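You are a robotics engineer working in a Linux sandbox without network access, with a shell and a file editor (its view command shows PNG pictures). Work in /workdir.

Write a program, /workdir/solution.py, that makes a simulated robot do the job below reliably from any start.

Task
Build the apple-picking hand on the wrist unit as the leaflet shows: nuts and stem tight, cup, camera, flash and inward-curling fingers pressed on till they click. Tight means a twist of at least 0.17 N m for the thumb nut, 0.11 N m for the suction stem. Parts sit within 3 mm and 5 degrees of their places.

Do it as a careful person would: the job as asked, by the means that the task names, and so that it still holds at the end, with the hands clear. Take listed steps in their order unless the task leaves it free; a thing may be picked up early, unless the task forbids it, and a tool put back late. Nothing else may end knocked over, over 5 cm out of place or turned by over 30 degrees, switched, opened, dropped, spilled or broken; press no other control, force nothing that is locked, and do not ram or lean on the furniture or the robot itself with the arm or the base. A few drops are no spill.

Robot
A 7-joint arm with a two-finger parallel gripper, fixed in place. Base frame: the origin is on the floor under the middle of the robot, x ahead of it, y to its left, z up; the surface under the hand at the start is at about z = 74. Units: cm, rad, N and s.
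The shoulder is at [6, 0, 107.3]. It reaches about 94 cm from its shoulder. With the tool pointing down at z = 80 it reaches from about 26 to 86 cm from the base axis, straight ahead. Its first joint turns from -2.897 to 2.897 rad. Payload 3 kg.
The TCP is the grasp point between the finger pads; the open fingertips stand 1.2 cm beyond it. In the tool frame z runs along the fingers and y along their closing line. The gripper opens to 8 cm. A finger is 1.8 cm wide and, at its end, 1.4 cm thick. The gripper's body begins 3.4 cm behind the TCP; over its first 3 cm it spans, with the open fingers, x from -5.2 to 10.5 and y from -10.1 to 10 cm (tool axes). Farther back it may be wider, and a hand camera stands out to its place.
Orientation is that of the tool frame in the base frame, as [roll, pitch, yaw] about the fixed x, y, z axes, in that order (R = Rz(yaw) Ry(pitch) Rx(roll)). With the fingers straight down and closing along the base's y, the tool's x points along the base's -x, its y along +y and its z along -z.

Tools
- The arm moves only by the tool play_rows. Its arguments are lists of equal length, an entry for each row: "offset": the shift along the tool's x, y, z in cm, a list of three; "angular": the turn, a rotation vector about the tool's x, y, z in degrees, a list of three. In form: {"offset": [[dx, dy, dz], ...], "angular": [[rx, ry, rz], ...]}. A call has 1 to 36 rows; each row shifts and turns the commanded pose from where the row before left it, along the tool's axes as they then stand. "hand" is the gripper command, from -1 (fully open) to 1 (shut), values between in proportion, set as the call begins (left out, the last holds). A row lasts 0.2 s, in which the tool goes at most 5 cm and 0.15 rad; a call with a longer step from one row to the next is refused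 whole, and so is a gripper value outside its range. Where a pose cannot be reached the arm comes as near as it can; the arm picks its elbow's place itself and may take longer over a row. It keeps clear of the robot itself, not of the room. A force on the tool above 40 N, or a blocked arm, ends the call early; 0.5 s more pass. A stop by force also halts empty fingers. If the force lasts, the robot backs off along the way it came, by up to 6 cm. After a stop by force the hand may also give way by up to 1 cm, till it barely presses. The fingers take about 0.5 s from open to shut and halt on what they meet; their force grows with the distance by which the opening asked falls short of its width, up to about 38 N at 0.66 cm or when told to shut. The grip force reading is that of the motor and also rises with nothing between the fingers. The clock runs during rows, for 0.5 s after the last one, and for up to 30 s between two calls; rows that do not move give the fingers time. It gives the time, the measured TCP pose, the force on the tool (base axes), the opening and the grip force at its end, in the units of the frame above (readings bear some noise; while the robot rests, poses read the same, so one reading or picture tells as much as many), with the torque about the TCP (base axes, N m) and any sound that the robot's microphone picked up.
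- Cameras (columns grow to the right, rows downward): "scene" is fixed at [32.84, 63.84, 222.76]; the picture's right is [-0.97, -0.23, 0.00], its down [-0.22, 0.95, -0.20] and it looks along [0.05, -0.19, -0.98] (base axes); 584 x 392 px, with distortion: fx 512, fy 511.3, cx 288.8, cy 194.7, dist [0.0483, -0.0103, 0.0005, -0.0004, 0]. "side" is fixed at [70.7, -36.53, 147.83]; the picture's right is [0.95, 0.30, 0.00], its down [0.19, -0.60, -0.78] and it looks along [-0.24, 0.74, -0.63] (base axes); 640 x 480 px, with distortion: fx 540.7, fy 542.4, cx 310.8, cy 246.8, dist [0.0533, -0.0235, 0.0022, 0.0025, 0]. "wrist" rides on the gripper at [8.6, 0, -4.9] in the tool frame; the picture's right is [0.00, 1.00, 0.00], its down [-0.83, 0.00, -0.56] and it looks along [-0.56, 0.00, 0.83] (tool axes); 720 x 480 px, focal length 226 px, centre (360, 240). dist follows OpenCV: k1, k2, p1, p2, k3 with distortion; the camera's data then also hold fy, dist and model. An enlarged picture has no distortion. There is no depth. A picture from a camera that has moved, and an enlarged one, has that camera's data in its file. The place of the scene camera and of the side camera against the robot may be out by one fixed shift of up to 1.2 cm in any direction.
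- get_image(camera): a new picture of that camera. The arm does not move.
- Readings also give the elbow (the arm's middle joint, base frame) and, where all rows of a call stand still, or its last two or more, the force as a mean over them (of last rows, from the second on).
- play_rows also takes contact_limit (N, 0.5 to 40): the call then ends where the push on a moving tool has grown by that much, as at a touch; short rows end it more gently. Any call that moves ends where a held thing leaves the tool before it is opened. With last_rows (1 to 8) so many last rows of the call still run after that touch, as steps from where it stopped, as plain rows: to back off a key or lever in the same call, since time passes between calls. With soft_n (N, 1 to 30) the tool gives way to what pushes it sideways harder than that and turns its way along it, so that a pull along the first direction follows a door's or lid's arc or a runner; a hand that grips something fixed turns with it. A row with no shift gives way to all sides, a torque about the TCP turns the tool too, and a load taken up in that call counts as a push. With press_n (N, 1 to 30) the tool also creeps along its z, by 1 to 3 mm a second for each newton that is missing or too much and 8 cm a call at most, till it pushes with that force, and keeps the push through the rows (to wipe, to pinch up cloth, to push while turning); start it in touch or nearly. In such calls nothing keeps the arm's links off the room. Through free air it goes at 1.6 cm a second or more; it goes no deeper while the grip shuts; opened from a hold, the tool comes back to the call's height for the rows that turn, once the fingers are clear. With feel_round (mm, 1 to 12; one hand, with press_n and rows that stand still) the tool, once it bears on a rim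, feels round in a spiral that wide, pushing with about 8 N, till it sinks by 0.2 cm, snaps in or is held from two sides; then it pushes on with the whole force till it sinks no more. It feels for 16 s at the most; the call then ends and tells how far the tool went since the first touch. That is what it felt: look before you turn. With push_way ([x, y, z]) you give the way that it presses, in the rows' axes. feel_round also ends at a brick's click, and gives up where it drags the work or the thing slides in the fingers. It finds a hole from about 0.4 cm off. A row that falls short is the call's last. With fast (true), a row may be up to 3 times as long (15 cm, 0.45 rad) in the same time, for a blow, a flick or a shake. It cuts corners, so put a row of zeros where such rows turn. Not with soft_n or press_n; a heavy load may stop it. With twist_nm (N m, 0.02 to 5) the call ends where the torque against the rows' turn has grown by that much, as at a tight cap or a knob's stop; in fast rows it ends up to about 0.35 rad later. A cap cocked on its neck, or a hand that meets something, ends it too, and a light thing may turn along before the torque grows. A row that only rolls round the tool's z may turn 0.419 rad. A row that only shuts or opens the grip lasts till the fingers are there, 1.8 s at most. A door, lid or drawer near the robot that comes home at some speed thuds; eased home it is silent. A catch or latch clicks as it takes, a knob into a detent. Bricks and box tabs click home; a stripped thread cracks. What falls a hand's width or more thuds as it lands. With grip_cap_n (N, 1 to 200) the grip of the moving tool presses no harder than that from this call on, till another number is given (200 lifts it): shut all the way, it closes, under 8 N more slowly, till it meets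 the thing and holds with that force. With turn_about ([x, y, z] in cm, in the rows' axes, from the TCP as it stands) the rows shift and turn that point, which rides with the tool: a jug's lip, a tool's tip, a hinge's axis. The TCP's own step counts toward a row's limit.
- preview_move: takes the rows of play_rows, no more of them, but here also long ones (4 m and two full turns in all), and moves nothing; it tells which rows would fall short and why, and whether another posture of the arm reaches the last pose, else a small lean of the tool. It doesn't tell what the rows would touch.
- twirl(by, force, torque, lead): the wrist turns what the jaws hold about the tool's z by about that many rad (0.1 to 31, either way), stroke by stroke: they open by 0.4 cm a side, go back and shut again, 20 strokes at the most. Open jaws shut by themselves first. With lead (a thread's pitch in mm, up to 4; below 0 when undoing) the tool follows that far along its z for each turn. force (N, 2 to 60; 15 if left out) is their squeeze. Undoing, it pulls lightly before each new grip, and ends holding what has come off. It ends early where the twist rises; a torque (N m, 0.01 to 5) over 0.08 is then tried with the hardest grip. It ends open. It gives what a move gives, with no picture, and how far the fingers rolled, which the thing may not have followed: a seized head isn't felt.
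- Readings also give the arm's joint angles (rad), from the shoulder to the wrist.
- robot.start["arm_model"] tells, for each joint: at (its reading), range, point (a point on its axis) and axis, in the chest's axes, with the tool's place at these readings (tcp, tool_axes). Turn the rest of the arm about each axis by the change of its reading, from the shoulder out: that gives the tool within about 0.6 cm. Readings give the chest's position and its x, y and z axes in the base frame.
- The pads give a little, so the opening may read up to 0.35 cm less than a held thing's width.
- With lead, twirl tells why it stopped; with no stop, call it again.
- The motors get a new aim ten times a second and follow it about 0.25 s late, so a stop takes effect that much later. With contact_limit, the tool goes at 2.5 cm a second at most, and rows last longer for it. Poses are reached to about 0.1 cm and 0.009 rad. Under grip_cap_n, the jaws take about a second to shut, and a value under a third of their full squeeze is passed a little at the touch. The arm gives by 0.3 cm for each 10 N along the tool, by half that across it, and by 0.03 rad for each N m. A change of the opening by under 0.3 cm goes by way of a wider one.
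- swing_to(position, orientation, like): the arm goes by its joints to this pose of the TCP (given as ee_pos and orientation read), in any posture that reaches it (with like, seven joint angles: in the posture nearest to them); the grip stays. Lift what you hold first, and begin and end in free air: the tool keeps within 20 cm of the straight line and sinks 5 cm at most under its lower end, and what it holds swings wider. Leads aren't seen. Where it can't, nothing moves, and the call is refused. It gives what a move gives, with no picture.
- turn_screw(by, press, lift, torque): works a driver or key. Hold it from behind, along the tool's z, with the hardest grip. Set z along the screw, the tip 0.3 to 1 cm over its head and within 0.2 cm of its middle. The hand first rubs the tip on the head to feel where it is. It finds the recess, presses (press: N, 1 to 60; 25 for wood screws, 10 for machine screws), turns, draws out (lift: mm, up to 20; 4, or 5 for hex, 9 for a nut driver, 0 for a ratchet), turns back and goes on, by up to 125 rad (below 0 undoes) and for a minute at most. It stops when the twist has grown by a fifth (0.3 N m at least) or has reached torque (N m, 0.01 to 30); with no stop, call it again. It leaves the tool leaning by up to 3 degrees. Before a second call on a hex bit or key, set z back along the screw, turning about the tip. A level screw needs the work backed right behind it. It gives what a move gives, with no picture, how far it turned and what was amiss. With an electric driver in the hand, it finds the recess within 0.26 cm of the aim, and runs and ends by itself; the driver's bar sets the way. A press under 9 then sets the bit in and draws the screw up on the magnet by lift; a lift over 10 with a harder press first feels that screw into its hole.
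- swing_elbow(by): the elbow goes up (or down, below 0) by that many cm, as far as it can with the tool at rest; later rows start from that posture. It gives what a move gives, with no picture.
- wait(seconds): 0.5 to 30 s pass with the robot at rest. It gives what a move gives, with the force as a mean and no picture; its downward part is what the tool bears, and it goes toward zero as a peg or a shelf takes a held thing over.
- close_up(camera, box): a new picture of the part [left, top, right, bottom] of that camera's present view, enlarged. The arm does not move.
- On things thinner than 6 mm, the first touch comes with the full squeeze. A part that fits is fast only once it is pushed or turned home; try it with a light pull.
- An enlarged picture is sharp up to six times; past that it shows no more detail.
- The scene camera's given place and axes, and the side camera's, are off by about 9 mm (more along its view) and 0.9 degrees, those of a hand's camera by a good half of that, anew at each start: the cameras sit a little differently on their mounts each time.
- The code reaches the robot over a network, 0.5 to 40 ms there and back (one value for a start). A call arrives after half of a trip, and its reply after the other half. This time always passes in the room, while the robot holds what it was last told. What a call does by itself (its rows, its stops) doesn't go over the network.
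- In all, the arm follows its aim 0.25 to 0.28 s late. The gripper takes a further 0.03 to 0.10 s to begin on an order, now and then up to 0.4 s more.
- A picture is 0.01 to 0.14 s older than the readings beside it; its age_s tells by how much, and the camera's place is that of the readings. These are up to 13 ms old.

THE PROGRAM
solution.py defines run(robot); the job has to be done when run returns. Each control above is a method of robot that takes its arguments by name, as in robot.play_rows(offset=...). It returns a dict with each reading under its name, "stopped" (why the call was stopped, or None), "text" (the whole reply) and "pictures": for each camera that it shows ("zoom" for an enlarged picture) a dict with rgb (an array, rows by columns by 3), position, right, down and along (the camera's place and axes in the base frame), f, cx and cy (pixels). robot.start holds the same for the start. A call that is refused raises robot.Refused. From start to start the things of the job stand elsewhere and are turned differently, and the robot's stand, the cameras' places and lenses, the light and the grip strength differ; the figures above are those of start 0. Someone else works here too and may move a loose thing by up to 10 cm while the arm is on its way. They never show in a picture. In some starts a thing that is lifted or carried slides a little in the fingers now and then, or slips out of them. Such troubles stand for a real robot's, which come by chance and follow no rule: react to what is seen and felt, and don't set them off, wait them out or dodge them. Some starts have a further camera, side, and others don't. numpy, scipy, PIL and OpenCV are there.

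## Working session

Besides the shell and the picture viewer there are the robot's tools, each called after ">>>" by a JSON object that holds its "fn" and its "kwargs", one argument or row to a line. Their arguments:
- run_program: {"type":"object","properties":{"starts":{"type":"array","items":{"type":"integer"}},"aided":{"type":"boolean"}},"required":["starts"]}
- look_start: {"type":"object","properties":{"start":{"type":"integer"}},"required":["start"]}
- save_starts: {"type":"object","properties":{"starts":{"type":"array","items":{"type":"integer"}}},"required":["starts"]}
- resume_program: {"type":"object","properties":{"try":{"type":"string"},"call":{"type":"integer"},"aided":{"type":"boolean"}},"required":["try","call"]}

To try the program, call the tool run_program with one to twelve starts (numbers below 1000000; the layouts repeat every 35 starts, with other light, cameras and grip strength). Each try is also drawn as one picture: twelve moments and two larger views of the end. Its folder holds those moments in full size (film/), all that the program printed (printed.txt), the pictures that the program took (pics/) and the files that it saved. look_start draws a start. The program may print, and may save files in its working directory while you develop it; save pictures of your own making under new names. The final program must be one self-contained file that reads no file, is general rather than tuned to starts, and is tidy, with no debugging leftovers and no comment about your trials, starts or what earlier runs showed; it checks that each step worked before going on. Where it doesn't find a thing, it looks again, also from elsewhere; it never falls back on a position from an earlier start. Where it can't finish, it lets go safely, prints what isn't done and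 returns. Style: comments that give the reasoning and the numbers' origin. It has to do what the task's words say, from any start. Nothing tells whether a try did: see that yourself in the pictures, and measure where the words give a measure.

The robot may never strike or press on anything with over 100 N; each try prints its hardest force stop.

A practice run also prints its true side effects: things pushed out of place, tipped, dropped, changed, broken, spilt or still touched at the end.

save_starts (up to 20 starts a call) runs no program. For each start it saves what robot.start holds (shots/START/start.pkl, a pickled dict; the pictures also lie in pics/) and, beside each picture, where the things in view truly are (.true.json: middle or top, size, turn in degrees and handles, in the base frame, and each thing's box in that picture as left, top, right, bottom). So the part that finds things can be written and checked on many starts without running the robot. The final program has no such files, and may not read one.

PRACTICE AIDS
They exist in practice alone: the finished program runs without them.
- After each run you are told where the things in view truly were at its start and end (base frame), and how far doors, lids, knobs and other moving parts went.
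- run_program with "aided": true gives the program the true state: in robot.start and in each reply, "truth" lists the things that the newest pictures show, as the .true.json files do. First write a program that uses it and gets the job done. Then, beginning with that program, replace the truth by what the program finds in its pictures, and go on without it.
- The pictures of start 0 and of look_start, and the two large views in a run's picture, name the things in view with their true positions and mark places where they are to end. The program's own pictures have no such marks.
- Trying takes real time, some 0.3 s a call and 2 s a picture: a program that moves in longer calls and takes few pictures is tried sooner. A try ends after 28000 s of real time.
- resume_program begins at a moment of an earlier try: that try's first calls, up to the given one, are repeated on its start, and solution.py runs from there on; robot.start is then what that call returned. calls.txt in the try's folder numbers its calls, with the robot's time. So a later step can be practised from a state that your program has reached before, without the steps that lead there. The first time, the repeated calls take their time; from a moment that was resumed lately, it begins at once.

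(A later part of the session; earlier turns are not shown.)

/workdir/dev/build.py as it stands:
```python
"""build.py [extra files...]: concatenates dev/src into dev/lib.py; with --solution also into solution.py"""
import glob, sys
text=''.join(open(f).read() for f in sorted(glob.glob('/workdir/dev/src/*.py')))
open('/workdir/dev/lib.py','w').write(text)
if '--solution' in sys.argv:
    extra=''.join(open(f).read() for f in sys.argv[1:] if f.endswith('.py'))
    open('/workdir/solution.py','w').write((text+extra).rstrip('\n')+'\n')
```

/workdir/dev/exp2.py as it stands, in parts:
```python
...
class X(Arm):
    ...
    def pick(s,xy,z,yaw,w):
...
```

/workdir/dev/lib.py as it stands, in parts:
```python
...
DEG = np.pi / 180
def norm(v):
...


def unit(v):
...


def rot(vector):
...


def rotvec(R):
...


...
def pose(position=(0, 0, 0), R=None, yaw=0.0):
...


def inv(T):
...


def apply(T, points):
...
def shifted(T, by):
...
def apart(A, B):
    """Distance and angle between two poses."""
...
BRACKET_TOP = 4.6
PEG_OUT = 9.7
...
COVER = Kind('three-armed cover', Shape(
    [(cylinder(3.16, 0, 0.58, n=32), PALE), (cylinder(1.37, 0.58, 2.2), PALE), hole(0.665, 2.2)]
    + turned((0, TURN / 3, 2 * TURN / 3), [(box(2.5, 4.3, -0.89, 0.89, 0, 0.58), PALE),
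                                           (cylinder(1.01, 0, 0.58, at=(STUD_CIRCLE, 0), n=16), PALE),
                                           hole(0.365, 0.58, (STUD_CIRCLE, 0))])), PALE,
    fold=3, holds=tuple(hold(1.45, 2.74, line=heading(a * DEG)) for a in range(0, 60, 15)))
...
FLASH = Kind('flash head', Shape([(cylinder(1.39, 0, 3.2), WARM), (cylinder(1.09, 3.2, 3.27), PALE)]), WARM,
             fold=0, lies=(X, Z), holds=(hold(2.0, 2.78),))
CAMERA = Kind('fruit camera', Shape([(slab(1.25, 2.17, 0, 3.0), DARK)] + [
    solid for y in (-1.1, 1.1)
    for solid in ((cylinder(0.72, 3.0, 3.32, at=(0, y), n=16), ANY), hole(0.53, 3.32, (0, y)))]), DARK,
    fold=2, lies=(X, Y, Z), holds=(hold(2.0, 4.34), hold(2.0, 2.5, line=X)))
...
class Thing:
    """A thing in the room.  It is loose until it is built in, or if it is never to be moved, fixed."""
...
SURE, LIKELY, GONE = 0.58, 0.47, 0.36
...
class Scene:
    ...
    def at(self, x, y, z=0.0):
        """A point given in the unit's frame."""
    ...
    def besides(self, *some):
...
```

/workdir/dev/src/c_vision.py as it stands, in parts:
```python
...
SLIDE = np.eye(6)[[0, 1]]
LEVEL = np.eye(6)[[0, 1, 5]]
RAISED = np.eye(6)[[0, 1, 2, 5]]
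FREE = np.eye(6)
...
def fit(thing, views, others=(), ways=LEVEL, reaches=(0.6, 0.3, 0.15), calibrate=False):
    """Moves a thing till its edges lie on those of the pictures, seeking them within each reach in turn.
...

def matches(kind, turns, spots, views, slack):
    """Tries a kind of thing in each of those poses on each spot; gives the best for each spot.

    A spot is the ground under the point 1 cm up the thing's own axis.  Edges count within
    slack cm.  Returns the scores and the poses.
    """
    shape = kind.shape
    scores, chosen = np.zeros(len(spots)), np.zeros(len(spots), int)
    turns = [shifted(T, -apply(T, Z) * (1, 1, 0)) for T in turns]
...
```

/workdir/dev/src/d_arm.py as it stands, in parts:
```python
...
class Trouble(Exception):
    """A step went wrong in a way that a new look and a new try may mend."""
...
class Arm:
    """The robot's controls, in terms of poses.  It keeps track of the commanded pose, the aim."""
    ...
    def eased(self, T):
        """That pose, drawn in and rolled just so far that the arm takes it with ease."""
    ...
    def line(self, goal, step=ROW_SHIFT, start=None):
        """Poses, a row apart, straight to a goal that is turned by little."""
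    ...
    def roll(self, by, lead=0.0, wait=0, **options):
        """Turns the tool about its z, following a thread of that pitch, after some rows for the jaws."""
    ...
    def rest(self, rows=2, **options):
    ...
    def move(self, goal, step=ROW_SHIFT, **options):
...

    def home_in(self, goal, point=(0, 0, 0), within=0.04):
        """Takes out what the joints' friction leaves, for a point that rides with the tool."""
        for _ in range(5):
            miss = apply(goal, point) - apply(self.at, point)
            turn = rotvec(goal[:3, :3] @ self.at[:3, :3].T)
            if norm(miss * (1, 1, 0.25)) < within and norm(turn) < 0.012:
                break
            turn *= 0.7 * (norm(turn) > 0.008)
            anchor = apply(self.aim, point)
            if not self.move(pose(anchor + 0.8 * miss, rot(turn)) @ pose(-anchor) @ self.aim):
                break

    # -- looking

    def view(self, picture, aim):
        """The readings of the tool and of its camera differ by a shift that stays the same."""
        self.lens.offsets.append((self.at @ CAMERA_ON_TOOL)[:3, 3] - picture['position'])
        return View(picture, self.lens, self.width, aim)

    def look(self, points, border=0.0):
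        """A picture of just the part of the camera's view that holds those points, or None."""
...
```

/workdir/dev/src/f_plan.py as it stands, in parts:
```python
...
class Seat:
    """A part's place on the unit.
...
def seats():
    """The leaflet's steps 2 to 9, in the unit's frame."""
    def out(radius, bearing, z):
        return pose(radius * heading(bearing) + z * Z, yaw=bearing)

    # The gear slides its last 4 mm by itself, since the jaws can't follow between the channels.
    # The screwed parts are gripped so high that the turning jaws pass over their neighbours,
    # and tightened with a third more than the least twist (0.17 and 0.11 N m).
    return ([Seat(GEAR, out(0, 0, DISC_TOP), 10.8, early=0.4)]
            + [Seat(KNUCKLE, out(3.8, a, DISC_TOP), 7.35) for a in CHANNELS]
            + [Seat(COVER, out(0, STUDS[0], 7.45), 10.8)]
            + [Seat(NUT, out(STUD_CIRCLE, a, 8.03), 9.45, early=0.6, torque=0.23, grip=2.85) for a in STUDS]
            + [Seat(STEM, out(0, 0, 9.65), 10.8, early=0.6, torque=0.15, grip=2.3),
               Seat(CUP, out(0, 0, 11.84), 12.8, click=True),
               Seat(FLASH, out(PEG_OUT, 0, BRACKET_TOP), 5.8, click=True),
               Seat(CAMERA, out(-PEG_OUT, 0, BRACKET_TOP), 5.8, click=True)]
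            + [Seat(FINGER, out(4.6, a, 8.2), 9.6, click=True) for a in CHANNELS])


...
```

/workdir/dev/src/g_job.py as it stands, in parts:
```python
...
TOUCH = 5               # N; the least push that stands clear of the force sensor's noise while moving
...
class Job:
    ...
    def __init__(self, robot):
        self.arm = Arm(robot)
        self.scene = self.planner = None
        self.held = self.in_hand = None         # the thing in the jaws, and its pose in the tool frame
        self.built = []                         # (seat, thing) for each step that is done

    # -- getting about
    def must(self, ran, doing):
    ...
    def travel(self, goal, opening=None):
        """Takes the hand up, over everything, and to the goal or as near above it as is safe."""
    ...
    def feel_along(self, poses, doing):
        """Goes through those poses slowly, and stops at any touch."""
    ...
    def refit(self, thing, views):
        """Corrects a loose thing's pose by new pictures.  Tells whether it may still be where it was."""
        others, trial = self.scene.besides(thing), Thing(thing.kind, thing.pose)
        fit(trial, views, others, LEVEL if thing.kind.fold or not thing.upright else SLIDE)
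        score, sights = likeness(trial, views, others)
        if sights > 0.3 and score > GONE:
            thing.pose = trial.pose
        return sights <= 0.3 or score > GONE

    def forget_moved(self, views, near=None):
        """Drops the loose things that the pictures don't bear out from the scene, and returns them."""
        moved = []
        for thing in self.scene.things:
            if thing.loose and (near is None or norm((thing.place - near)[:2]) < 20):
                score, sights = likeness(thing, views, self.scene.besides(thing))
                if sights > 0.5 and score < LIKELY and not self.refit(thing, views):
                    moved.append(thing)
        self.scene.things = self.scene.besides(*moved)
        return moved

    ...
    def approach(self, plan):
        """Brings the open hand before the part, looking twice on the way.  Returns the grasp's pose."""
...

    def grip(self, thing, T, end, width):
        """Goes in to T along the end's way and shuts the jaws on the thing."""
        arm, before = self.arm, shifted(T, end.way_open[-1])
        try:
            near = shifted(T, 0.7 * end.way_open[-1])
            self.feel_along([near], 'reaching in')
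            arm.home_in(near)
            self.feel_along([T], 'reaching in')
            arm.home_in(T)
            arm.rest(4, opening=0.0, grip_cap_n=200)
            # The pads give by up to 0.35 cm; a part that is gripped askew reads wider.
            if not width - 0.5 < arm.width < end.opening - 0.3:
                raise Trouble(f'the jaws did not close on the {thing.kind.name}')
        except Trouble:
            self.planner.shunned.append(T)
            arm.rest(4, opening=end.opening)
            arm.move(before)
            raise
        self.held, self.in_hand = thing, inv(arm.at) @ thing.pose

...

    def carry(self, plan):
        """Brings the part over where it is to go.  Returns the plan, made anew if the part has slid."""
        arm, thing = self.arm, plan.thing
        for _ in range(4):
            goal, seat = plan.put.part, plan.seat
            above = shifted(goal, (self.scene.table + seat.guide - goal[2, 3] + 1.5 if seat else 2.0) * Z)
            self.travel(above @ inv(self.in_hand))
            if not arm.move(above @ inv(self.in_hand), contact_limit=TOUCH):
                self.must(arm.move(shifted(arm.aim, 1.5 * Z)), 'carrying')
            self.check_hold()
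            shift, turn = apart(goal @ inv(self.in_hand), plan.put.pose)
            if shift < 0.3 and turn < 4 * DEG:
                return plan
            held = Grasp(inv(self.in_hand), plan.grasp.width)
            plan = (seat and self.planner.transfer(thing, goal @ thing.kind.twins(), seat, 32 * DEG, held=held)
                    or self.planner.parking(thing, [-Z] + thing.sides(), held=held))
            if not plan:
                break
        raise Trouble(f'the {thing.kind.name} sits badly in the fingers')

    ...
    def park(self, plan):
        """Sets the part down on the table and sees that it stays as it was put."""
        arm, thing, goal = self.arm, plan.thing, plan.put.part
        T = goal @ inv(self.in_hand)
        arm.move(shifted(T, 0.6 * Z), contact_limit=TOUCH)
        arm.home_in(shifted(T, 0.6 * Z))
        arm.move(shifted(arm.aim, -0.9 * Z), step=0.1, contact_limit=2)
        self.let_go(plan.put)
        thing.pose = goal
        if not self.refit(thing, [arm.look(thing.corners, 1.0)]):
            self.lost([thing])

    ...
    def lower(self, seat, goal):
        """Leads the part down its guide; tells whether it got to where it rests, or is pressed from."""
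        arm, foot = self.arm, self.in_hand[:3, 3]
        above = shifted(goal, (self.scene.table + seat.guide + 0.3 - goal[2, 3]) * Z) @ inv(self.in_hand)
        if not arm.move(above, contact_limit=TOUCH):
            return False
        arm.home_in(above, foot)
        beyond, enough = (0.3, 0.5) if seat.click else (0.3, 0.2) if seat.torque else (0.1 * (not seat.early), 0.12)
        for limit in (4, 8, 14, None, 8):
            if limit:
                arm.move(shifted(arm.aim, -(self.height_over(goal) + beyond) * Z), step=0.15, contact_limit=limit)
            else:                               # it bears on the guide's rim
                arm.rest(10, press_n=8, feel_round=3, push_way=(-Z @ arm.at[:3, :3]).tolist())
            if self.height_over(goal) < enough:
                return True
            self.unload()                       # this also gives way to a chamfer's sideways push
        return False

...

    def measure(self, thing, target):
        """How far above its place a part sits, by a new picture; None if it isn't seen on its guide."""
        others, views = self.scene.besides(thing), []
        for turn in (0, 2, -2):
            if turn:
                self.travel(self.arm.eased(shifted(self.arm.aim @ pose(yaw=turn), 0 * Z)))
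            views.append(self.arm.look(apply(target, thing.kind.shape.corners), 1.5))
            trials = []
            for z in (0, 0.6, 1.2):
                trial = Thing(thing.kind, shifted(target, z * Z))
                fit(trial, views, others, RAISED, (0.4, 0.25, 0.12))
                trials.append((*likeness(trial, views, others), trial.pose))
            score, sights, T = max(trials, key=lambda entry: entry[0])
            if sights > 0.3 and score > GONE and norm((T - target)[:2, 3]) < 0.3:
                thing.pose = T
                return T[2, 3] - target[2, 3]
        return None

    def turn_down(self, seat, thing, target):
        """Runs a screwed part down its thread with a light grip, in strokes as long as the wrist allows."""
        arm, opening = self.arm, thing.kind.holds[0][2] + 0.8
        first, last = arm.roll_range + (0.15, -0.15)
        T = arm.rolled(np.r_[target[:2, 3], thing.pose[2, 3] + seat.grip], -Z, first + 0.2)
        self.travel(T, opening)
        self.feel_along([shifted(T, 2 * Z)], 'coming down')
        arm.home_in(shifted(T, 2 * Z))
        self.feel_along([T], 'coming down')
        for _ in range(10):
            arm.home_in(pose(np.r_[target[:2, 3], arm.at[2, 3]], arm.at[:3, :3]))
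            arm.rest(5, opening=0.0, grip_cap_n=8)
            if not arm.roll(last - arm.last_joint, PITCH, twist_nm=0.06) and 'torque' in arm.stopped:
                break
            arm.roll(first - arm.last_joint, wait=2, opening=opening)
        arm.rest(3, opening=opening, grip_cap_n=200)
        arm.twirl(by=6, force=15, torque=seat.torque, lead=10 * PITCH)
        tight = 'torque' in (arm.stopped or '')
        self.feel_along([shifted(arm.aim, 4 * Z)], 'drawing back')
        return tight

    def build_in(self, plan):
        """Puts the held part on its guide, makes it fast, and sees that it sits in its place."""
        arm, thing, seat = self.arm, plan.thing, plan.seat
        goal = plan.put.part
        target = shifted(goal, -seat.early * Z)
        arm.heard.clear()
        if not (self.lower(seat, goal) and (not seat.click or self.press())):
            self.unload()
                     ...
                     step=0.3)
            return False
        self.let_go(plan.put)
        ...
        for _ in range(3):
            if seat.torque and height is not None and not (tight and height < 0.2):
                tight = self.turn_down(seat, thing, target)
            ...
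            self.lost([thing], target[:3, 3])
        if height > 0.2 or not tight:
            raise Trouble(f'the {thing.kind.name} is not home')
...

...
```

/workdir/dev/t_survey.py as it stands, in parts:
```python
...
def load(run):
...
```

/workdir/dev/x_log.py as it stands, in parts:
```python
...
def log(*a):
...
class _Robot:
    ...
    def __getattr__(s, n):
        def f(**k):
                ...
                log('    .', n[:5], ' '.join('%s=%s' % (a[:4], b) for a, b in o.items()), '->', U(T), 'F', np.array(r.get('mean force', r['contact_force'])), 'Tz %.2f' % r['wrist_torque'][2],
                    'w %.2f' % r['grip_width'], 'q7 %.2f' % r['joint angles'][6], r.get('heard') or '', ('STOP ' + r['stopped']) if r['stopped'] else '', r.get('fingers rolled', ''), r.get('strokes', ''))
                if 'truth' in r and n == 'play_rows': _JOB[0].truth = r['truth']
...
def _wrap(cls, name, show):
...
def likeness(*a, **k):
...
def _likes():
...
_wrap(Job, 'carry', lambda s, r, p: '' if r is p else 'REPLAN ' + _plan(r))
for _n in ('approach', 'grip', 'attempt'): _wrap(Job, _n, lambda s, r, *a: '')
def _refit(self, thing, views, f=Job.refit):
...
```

>>> {"fn": "run_program", "kwargs": {
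  "starts": [0],
  "aided": true
}}

```text
start 0: the program ran to its end; ended at 101 s after 97 calls; force stops 0; side effects: none; picture: runs/012_start0/film.png
truly, at the start (base frame, cm): drive gear middle [26.1, 38.5, 74.8], turned 39.0 degrees; knuckle block middle [28.6, 31.1, 75.9], turned 41.0 degrees; knuckle block middle [37.2, 57.7, 75.9], turned -95.0 degrees; knuckle block middle [20.4, 46.1, 75.9], turned -158.0 degrees; three-armed cover middle [27.4, 67.7, 75.1], turned -146.0 degrees; thumb nut middle [32.8, 50.7, 75.2], turned -135.0 degrees; thumb nut middle [85.8, 22.4, 75.2], turned -144.0 degrees; thumb nut middle [44.7, 25.0, 75.2], turned 26.0 degrees; suction stem middle [53.0, 51.3, 75.6], turned -21.0 degrees; suction cup middle [11.0, 70.5, 75.4], turned -45.0 degrees; fruit camera middle [26.6, 48.6, 75.6], turned 4.0 degrees; flash head middle [53.2, 35.5, 75.6], turned 58.0 degrees; curved finger middle [46.9, 30.1, 79.4], turned -153.0 degrees; curved finger middle [73.0, 13.1, 79.4], turned 80.0 degrees; curved finger middle [58.9, 50.1, 79.4], turned -46.0 degrees
truly, at the end (base frame, cm): drive gear middle [26.1, 38.5, 74.8], turned 39.0 degrees; knuckle block middle [28.6, 31.1, 75.9], turned 41.0 degrees; knuckle block middle [37.2, 57.7, 75.9], turned -95.0 degrees; knuckle block middle [20.4, 46.1, 75.9], turned -158.0 degrees; three-armed cover middle [27.4, 67.7, 75.1], turned -146.0 degrees; thumb nut middle [32.8, 50.7, 75.2], turned -135.0 degrees; thumb nut middle [85.8, 22.4, 75.2], turned -144.0 degrees; thumb nut middle [44.7, 25.0, 75.2], turned 26.0 degrees; suction stem middle [53.0, 51.3, 75.6], turned -21.0 degrees; suction cup middle [11.0, 70.5, 75.4], turned -45.0 degrees; fruit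 camera middle [26.6, 48.6, 75.6], turned 4.0 degrees; flash head middle [53.2, 35.5, 75.6], turned 58.0 degrees; curved finger middle [46.9, 30.1, 79.4], turned -153.0 degrees; curved finger middle [73.0, 13.1, 79.4], turned 80.0 degrees; curved finger middle [58.9, 50.1, 79.4], turned -46.0 degrees; peg board middle [70.0, 31.1, 75.1], turned -45.0 degrees
```

```bash
cd /workdir && cat > /tmp/t.py <<'EOF'
import sys; sys.path.insert(0,'/workdir/dev')
from dbg import *
rec=pickle.load(open(sorted(glob.glob('runs/*/rec.pkl'))[-1],'rb'))
r=unit(np.array([38.5,44.5,0])); t=np.cross(Z,r)
E=np.array([[ (a-T)[:3,3]@v for v in (r,t,Z)] for T,a,q in rec]); E-=E.mean(0)
for k in range(12):
    d=(rec[8*k][0]-rec[8*k+7][0])[:3,3]/3
    print('d %5.2f %5.2f |'%(d@r,d@t),' | '.join('%3.0f %3.0f %3.0f'%tuple(100*e) for e in E[8*k:8*k+8]))
for k in (2,7): 
    for T,a,q in rec[8*k:8*k+8]: print(q, np.round(rotvec(a[:3,:3]@T[:3,:3].T)*1000))
EOF
python3 /tmp/t.py
```

```text
d  0.00  0.00 |  -1   6  -1 |  -3  -9   2 |  -7   3  -6 |  -8   3  -3 |  -3  -3  -8 |  -3   0  -9 |  -3  -1  -7 |  -4  -2  -8
d  0.15 -0.12 |  -7   5  -9 |   3   2 -11 |   2  -2  -8 |  -3  -3 -11 |  -3  -6 -15 |   0  -8  -4 |   1  -7  -5 |   0  -8  -5
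d  0.00  0.00 |   1  -1  -3 |  -7   1  -2 | -10   3  -5 |  -2  -5 -10 |   2   3 -12 |   1   2  -3 |   2   4  -3 |   2   4  -3
d  0.47 -0.11 |   0 -14   2 |   3 -11  -9 |   9 -15  -8 |  -3 -10  -6 |  -3  -6  -5 |   0  -3  -8 |   3  -2  -6 |   3  -3  -6
d  0.00  0.00 |  -6   3  -5 |  -2  -3  -9 |   1  -1  -1 |   1  -1  -0 |   4   2  -4 |   2   1  -4 |   2   1  -3 |   2   1  -3
d -0.11  0.15 |  -7  -6  -6 |  -7  -6   5 |  -4  -7  -2 |  -2  -3   8 |   1  -6  -0 |  -1   0  -7 |  -4   0  -3 |  -5  -0  -3
d  0.00  0.00 | -14   7 -10 |   1  -7   5 |  -3  -0   8 |  -2   6   6 |  -0   5   5 |  -7  -5   4 |  -5  -5   4 |  -5  -5   5
d -0.41  0.14 |   0  -7   8 |  -7  -7  -2 |  -2  -2  -4 |   5   2  -0 |   4   1   8 |  -3   3   4 |   3  -4   2 |   3  -3   4
d  0.00  0.00 |   5   3  16 |   1   9  -0 |  -4  -2   4 |   1   6   2 |   2   7   5 |   3   5   3 |   2   7   1 |   2   7   2
d  0.32  0.11 |   7  -6   2 |   3   3  -3 |   6   6   2 |   2  10   1 |   6   9  13 |   6   4   8 |   5  10   7 |   4   9   8
d  0.00  0.00 |   1  11  18 |   0  12   6 |  -5  10  11 |   1   5   5 |  -2   5   3 |   1   5  13 |   0   4  13 |   0   4  14
d -0.05  0.22 |  -5  -1  -2 |  -0  -4   3 |   8   1  10 |   7  -3  11 |   6   4   9 |  14   0  10 |  10  -6  -2 |   9  -6  -1
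[0.979, 0.265, -0.124, 2.054, 0.044, 0.822, 0.984] [ 1. -4.  3.]
[0.976, 0.288, -0.12, 2.065, 0.047, 0.787, 0.984] [ 3. -3. -0.]
[0.976, 0.295, -0.12, 2.07, 0.049, 0.775, 0.984] [ 3. -3. -0.]
[0.974, 0.307, -0.119, 2.068, 0.051, 0.766, 0.983] [ 1. -2. -0.]
[0.974, 0.312, -0.119, 2.068, 0.051, 0.761, 0.983] [ 1. -2. -0.]
[0.974, 0.314, -0.117, 2.068, 0.052, 0.759, 0.983] [ 1. -2. -0.]
[0.972, 0.316, -0.117, 2.068, 0.052, 0.757, 0.983] [ 1. -2. -0.]
[0.972, 0.316, -0.117, 2.068, 0.052, 0.757, 0.983] [ 1. -2. -0.]
[0.834, 0.23, 0.031, 2.101, -0.01, 0.806, -0.22] [ 4. -4. -1.]
[0.831, 0.271, 0.03, 2.089, -0.012, 0.778, -0.222] [ 3. -3. -1.]
[0.831, 0.286, 0.031, 2.082, -0.012, 0.771, -0.222] [ 2. -3. -2.]
[0.829, 0.3, 0.031, 2.073, -0.014, 0.764, -0.222] [ 2. -3. -1.]
[0.829, 0.304, 0.031, 2.072, -0.014, 0.763, -0.222] [ 2. -3. -1.]
[0.829, 0.309, 0.031, 2.072, -0.014, 0.757, -0.222] [ 2. -3. -1.]
[0.827, 0.312, 0.031, 2.07, -0.014, 0.756, -0.223] [ 2. -3. -1.]
[0.827, 0.312, 0.031, 2.07, -0.014, 0.756, -0.223] [ 2. -3. -1.]
```

```bash
cd /workdir && python3 - <<'EOF'
s=open('dev/src/d_arm.py').read()
old=s[s.index("    def home_in("):s.index("    # -- looking")]
s=s.replace(old,'''    def home_in(self, goal, point=(0, 0, 0), **options):
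        """Goes the last bit to a goal in three moves, and takes out the mean error that their ends show.

        The joints stick and slip by about 0.05 cm anew with each move, so one reading tells
        little.  The error is judged at a point that rides with the tool.
        """
        meant, shift, turn = self.aim, np.zeros(3), np.zeros(3)
        for k in (1, 2, 3):
            shift += (apply(meant, point) - apply(self.at, point)) / k
            turn += rotvec(meant[:3, :3] @ self.at[:3, :3].T) / (k + 1)
            meant = pose(meant[:3, 3] + (goal - meant)[:3, 3] / (4 - k), goal[:3, :3])
            anchor = apply(meant, point)
            if not self.move(pose(anchor + shift, rot(turn)) @ pose(-anchor) @ meant, **options):
                return False
        return True

''')
open('dev/src/d_arm.py','w').write(s)

s=open('dev/src/c_vision.py').read()
s=s.replace('''def matches(kind, turns''','''def best_fit(kind, starts, views, others, ways, enough=1.0):
    """Fits a thing from each of those poses till one is good enough; gives the best likeness, sights and pose."""
    best = (-1.0, 0.0, None)
    for start in starts:
        trial = Thing(kind, start)
        fit(trial, views, others, ways, (0.5, 0.3, 0.15, 0.1))
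        best = max(best, (*likeness(trial, views, others), trial.pose), key=lambda entry: entry[0])
        if best[0] > enough:
            break
    return best


def matches(kind, turns''')
open('dev/src/c_vision.py','w').write(s)

s=open('dev/src/f_plan.py').read()
s=s.replace("10.8, early=0.6, torque=0.15","10.8, early=0.4, torque=0.15")
s=s.replace('''               Seat(FLASH, out(PEG_OUT, 0, BRACKET_TOP), 5.8, click=True),
               Seat(CAMERA, out(-PEG_OUT, 0, BRACKET_TOP), 5.8, click=True)]''','''               Seat(CAMERA, out(-PEG_OUT, 0, BRACKET_TOP), 5.8, click=True),
               Seat(FLASH, out(PEG_OUT, 0, BRACKET_TOP), 5.8, click=True)]''')
open('dev/src/f_plan.py','w').write(s)

s=open('dev/src/g_job.py').read()
def swap(a,b,new):
    global s
    i,j=s.index(a),s.index(b); s=s[:i]+new+s[j:]
s=s.replace('''        self.held = self.in_hand = None         # the thing in the jaws, and its pose in the tool frame
''','''        self.held = self.in_hand = None         # the thing in the jaws, and its pose in the tool frame
        self.first_sight = None                 # how it looked there at first: likeness and seeming pose
''')
swap("        others, trial = self.scene.besides(thing), Thing(thing.kind, thing.pose)","    def forget_moved",'''        ways = LEVEL if thing.kind.fold or not thing.upright else SLIDE
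        score, sights, T = best_fit(thing.kind, [thing.pose], views, self.scene.besides(thing), ways)
        if sights > 0.3 and score > GONE:
            thing.pose = T
        return sights <= 0.3 or score > GONE

''')
swap("    def grip(self","    def carry(self",'''    def grip(self, plan, T):
        """Goes in to T along the planned way and shuts the jaws on the part."""
        arm, end = self.arm, plan.pick
        try:
            self.must(arm.home_in(T, contact_limit=TOUCH), 'reaching in')
            arm.rest(4, opening=0.0, grip_cap_n=200)
            # The pads give by up to 0.35 cm; a part that is gripped askew reads wider.
            if not plan.grasp.width - 0.5 < arm.width < end.opening - 0.3:
                raise Trouble(f'the jaws did not close on the {plan.thing.kind.name}')
        except Trouble:
            self.planner.shunned.append(T)
            arm.rest(4, opening=end.opening)
            arm.move(shifted(T, end.way_open[-1]))
            raise

    def take(self, plan):
        """Picks the part up, after a look at how the jaws have centred it and turned it into line."""
        arm, thing = self.arm, plan.thing
        self.grip(plan, self.approach(plan))
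        views, others = [arm.look(thing.corners, 1.5)], self.scene.besides(thing)
        in_line = arm.at @ inv(plan.grasp.pose)
        starts = [thing.pose, shifted(in_line, (thing.pose - in_line)[2, 3] * Z)]
        ways = FREE if not thing.upright else LEVEL if thing.kind.fold else SLIDE
        score, sights, T = best_fit(thing.kind, starts[::1 if arm.width > plan.grasp.width else -1],
                                    views, others, ways, SURE + 0.1)
        thing.pose = T if sights > 0.3 and score > GONE else starts[1]
        self.held, self.in_hand = thing, inv(arm.at) @ thing.pose
        score, _, T = best_fit(thing.kind, [thing.pose], views, others, self.slides())
        self.first_sight = min(score, 0.8), inv(arm.at) @ T @ inv(self.in_hand)
        start = arm.aim
        self.feel_along([shifted(start, offset) for offset in plan.pick.way_laden], 'lifting')

    # -- carrying

    def slides(self):
        """The ways in which the held part can move between the pads."""
        x, y, z = self.arm.at[:3, :3].T
        lever = self.held.middle - self.arm.at[:3, 3]
        ways = [np.r_[x, 0, 0, 0], np.r_[z, 0, 0, 0], np.r_[np.cross(y, lever), y]]
        return np.array(ways + [np.r_[0, 0, 0, self.held.pose[:3, 2]]] * (self.held.kind is COVER))

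    def check_hold(self):
        """Sees whether the part has slid in the fingers, and if so how it sits now.

        One picture misjudges distance and tilt a little.  So the pose is kept while the part
        shows in the same spot, and else corrected by the error that the first picture showed.
        """
        arm, thing = self.arm, self.held
        thing.pose = arm.at @ self.in_hand
        views, others = [arm.look(thing.corners, 1.5)], self.scene.besides(thing)
        first_score, error = self.first_sight
        score, _, T = best_fit(thing.kind, [thing.pose], views, others, np.c_[arm.at[:3, :2].T, np.zeros((2, 3))])
        if score > first_score - 0.12 and apart(T, thing.pose)[0] < 0.1:
            return
        starts = [arm.at @ pose((x, 0, z), rot(pitch * Y)) @ error @ self.in_hand
                  for pitch, x, z in itertools.product((0, 0.2, -0.2, 0.5, -0.5), (0, 0.7, -0.7), (0, 0.7, -0.7))]
        score, _, T = best_fit(thing.kind, starts, views, others, self.slides(), first_score - 0.08)
        if score < GONE:
            raise Trouble(f'the {thing.kind.name} is not seen in the fingers')
        self.in_hand = inv(error) @ inv(arm.at) @ T
        thing.pose = arm.at @ self.in_hand

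''')
s=s.replace('''        T = goal @ inv(self.in_hand)
        arm.move(shifted(T, 0.6 * Z), contact_limit=TOUCH)
        arm.home_in(shifted(T, 0.6 * Z))
        arm.move(shifted(arm.aim, -0.9 * Z), step=0.1, contact_limit=2)
''','''        if arm.home_in(shifted(goal, 0.6 * Z) @ inv(self.in_hand), contact_limit=TOUCH):
            arm.move(shifted(arm.aim, -0.9 * Z), step=0.1, contact_limit=2.5)
''')
s=s.replace('''        if not arm.move(above, contact_limit=TOUCH):
            return False
        arm.home_in(above, foot)
        beyond, enough = (0.3, 0.5) if seat.click else (0.3, 0.2) if seat.torque else (0.1 * (not seat.early), 0.12)
''','''        if not arm.home_in(above, foot, contact_limit=TOUCH):
            return False
        beyond = 0.3 if seat.click or seat.torque else 0.0 if seat.early else 0.15
        enough = 0.5 if seat.click else 0.25    # whatever could catch a part lies higher than that
''')
swap("    def measure(self","    def turn_down",'''    def measure(self, thing, target):
        """How far above its place a part sits, by new pictures; None if it isn't seen on its guide."""
        arm = self.arm
        for turn in (0, 2, -2):
            if turn:
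                self.travel(arm.eased(arm.aim @ pose(yaw=turn)))
            view = arm.look(apply(target, thing.kind.shape.corners), 1.5)
            score, sights, T = best_fit(thing.kind, [shifted(target, z * Z) for z in (0, 0.6, 1.2)], [view],
                                        self.scene.besides(thing), RAISED, SURE + 0.15)
            # The distance holds to 0.3 cm only, but the guide keeps the part within 0.05 cm of its axis.
            off, ray = (T - target)[:3, 3], unit(apply(T, thing.kind.shape.middle) - view.eye)
            along = -(off[:2] @ ray[:2]) / (ray[:2] @ ray[:2] + (0.05 / 0.3) ** 2)
            height = off[2] + along * ray[2]
            if sights > 0.3 and score > GONE and norm((off + along * ray)[:2]) < 0.3 and height > -0.3:
                thing.pose = shifted(T, (along if height > 0.25 else -off[2] / ray[2]) * ray)
                return height
        return None

''')
s=s.replace('''        self.feel_along([shifted(T, 2 * Z)], 'coming down')
        arm.home_in(shifted(T, 2 * Z))
        self.feel_along([T], 'coming down')
        for _ in range(10):
            arm.home_in(pose(np.r_[target[:2, 3], arm.at[2, 3]], arm.at[:3, :3]))
''','''        self.must(arm.home_in(T, contact_limit=TOUCH), 'coming down')
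        for _ in range(10):
''')
s=s.replace("height < 0.2)","height < 0.25)").replace("height > 0.2 or","height > 0.25 or")
open('dev/src/g_job.py','w').write(s)

s=open('dev/x_log.py').read()
s=s.replace("for _n in ('approach', 'grip', 'attempt'): _wrap(Job, _n, lambda s, r, *a: '')",
"""_wrap(Job, 'take', lambda s, r, p: 'vs plan %s %s bias %s %s %s' % ((s.in_hand - inv(p.grasp.pose))[:3, 3], rotvec(s.in_hand[:3, :3] @ p.grasp.pose[:3, :3]) / DEG, (s.first_sight[1] @ s.in_hand - s.in_hand)[:3, 3], rotvec(s.first_sight[1][:3, :3]) / DEG, _likes()))
_wrap(Job, 'attempt', lambda s, r, *a: '')""")
s=s.replace("('STOP ' + r['stopped']) if r['stopped'] else ''","('STOP ' + r['stopped'].replace('the force on the tool changed by as much as was asked', 'contact').split('; the commanded')[0]) if r['stopped'] else ''").replace("n[:5]","n[:4]")
open('dev/x_log.py','w').write(s)
EOF
cat > /tmp/x_exp.py <<'EOF'
def _twirl(self, f=Arm.twirl, **k):
    f(self, **k); j=_JOB[0]; n=len(j.built); log('TWIRL', self.reply['text'][-400:].replace('\n',' | '))
    if n not in (5,7,8) or 'torque' not in (self.stopped or ''): return
    stopped=self.stopped; self.heard.clear()
    self.rest(5,opening=0.0,grip_cap_n=200); a0=self.at; out=[]
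    for i in range(12 if n==5 else 60):
        if self.last_joint>1.7: self.roll(-4,wait=3,opening=3.3); self.rest(5,opening=0.0); out.append('regrip')
        self.roll(0.015 if i<12 else 0.04); t=[self.reply['wrist_torque'][2]]+[self.robot.wait(seconds=0.5)['wrist_torque'][2] for _ in range(3)]
        out.append('%.3f:%.3f%s'%(rotvec(a0[:3,:3].T@self.at[:3,:3])[2],np.mean(t),''.join(self.heard)))
        if self.heard or self.stopped or (n==5 and abs(np.mean(t))>0.3): break
    log('CURVE',n,' '.join(out)); self.rest(4,opening=3.5); self.stopped=stopped
    if n==8: raise SystemExit
Arm.twirl=_twirl
EOF
python3 dev/build.py --solution dev/x_log.py /tmp/x_exp.py; cat > dev/show.sh <<'EOF'
#!/bin/bash
# show.sh RUN [from to]: summary lines of a run's log, or all lines between two calls
L=$(ls -d /workdir/runs/$1*/ | tail -1)log.txt
if [ -z "$2" ]; then grep -v '     \. ' $L | grep -v -E '\] (carry|attempt|lower True|press True|turn_down True|park None)  ?\(|forget_moved \[\]|refit .* True' | sed 's/  */ /g' | cut -c1-${W:-210}
else awk -v a=$2 -v b=$3 '{n=substr($1,2)+0; if(n>=a&&n<=b) print}' $L | sed 's/  */ /g' | cut -c1-${W:-210}; fi
EOF
chmod +x dev/show.sh
```

```text
(no output)
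```

>>> {"fn": "run_program", "kwargs": {
  "starts": [1,6],
  "aided": true
}}

```text
start 1: the program ran to its end; ended at 1344 s after 932 calls; force stops 0; side effects: none; picture: runs/013_start1/film.png
truly, at the start (base frame, cm): drive gear middle [57.9, 35.5, 74.8], turned 52.0 degrees; knuckle block middle [22.2, 43.9, 75.9], turned -46.0 degrees; knuckle block middle [6.9, 57.1, 75.9], turned -146.0 degrees; knuckle block middle [31.6, 26.4, 75.9], turned 167.0 degrees; three-armed cover middle [31.4, 70.8, 75.1], turned -17.0 degrees; thumb nut middle [54.7, 42.0, 75.2], turned 37.0 degrees; thumb nut middle [53.1, 23.5, 75.2], turned 47.0 degrees; thumb nut middle [60.8, -0.8, 75.2], turned 62.0 degrees; suction stem middle [24.8, 59.0, 75.6], turned 109.0 degrees; suction cup middle [10.8, 42.0, 75.4], turned -90.0 degrees; fruit camera middle [75.8, 5.4, 75.6], turned -1.0 degrees; flash head middle [62.5, 21.4, 75.6], turned 9.0 degrees; curved finger middle [67.1, 38.0, 79.4], turned 153.0 degrees; curved finger middle [43.3, 20.5, 79.4], turned 27.0 degrees; curved finger middle [53.5, 18.0, 79.4], turned 61.0 degrees
truly, at the end (base frame, cm): drive gear middle [44.6, 37.5, 80.6], turned 97.0 degrees; knuckle block middle [40.9, 38.4, 81.7], turned 165.0 degrees; knuckle block middle [45.5, 33.8, 81.7], turned -75.0 degrees; knuckle block middle [47.2, 40.1, 81.7], turned 44.0 degrees; three-armed cover middle [45.8, 37.1, 82.5], turned 75.0 degrees; thumb nut middle [49.2, 36.2, 83.3], turned -95.0 degrees; thumb nut middle [43.3, 42.1, 83.3], turned 53.0 degrees; thumb nut middle [41.2, 34.1, 83.3], turned 54.0 degrees; suction stem middle [44.5, 37.5, 85.3], turned 58.0 degrees; suction cup middle [10.8, 42.0, 75.4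], turned -90.0 degrees; fruit camera middle [75.8, 5.4, 75.6], turned -1.0 degrees; flash head middle [62.5, 21.4, 75.6], turned 9.0 degrees; curved finger middle [67.1, 38.0, 79.4], turned 153.0 degrees; curved finger middle [43.3, 20.5, 79.4], turned 27.0 degrees; curved finger middle [53.5, 18.0, 79.4], turned 61.0 degrees; hand leaflet middle [68.5, 57.0, 87.3], turned -50.0 degrees
knuckle block: stopped while travelling: stopped in row 12: the held thing left the tool; the commanded pose is now the measured one
suction stem: a suction stem had to be found again
^^^^^^^^^^^^^^^
  File "solution.py", line 1863, in attempt
    if self.build_in(plan):
       ~~~~~~~~~~~~~^^^^^^
  File "solution.py", line 1824, in build_in
    tight = self.turn_down(seat, thing, target)
  File "solution.py", line 1928, in g
    try: r = f(self, *a, **k)
             ~^^^^^^^^^^^^^^^
  File "solution.py", line 1804, in turn_down
    arm.twirl(by=6, force=15, torque=seat.torque, lead=10 * PITCH)
    ~~~~~~~~~^^^^^^^^^^^^^^^^^^^^^^^^^^^^^^^^^^^^^^^^^^^^^^^^^^^^^
  File "solution.py", line 2005, in _twirl
    if n==8: raise SystemExit
             ^^^^^^^^^^^^^^^^
SystemExit

robot 1344 s, real 2415 s, cpu 127 s, 932 calls, 83 pictures

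start 6: the program ran to its end; ended at 1302 s after 907 calls; force stops 0; side effects: none; picture: runs/013_start6/film.png
truly, at the start (base frame, cm): drive gear middle [27.6, 43.1, 74.8], turned -87.0 degrees; knuckle block middle [54.6, 50.6, 75.9], turned -114.0 degrees; knuckle block middle [25.2, 53.6, 75.9], turned -5.0 degrees; knuckle block middle [42.7, 58.4, 75.9], turned -19.0 degrees; three-armed cover middle [34.1, 67.1, 75.1], turned 178.0 degrees; thumb nut middle [54.5, 41.0, 75.2], turned -153.0 degrees; thumb nut middle [55.9, 34.1, 75.2], turned 87.0 degrees; thumb nut middle [27.3, 28.0, 75.2], turned 78.0 degrees; suction stem middle [24.9, 70.8, 75.6], turned -44.0 degrees; suction cup middle [31.1, 48.9, 75.4], turned 75.0 degrees; fruit camera middle [38.6, 3.2, 75.6], turned 164.0 degrees; flash head middle [47.0, 28.7, 75.6], turned 53.0 degrees; curved finger middle [54.8, 29.5, 79.4], turned -92.0 degrees; curved finger middle [46.5, 16.8, 75.0], turned -95.0 degrees; curved finger middle [44.7, 22.0, 79.4], turned -37.0 degrees; peg board middle [56.5, 16.5, 75.1], turned -96.0 degrees
truly, at the end (base frame, cm): drive gear middle [43.0, 45.0, 80.6], turned -57.0 degrees; knuckle block middle [46.9, 45.0, 81.7], turned 0.0 degrees; knuckle block middle [41.1, 48.2, 81.7], turned 120.0 degrees; knuckle block middle [41.2, 41.7, 81.7], turned -120.0 degrees; three-armed cover middle [43.6, 46.0, 82.5], turned 150.0 degrees; thumb nut middle [45.4, 40.8, 83.3], turned 112.0 degrees; thumb nut middle [45.4, 49.2, 83.3], turned 49.0 degrees; thumb nut middle [38.2, 45.0, 83.3], turned 106.0 degrees; suction stem middle [43.0, 45.0, 85.3], turned -74.0 degrees; suction cup middle [31.1, 48.9, 75.4], turned 75.0 degrees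; fruit camera middle [38.6, 3.2, 75.6], turned 164.0 degrees; flash head middle [47.0, 28.7, 75.6], turned 53.0 degrees; curved finger middle [54.8, 29.5, 79.4], turned -92.0 degrees; curved finger middle [46.5, 16.8, 75.0], turned -95.0 degrees; curved finger middle [44.7, 22.0, 79.4], turned -37.0 degrees; hand leaflet middle [73.3, 37.4, 87.3], turned -91.0 degrees
knuckle block: a knuckle block had to be found again
^^^^^^^^^^^^^^^
  File "solution.py", line 1863, in attempt
    if self.build_in(plan):
       ~~~~~~~~~~~~~^^^^^^
  File "solution.py", line 1824, in build_in
    tight = self.turn_down(seat, thing, target)
  File "solution.py", line 1928, in g
    try: r = f(self, *a, **k)
             ~^^^^^^^^^^^^^^^
  File "solution.py", line 1804, in turn_down
    arm.twirl(by=6, force=15, torque=seat.torque, lead=10 * PITCH)
    ~~~~~~~~~^^^^^^^^^^^^^^^^^^^^^^^^^^^^^^^^^^^^^^^^^^^^^^^^^^^^^
  File "solution.py", line 2005, in _twirl
    if n==8: raise SystemExit
             ^^^^^^^^^^^^^^^^
SystemExit

robot 1302 s, real 2437 s, cpu 194 s, 907 calls, 76 pictures
```

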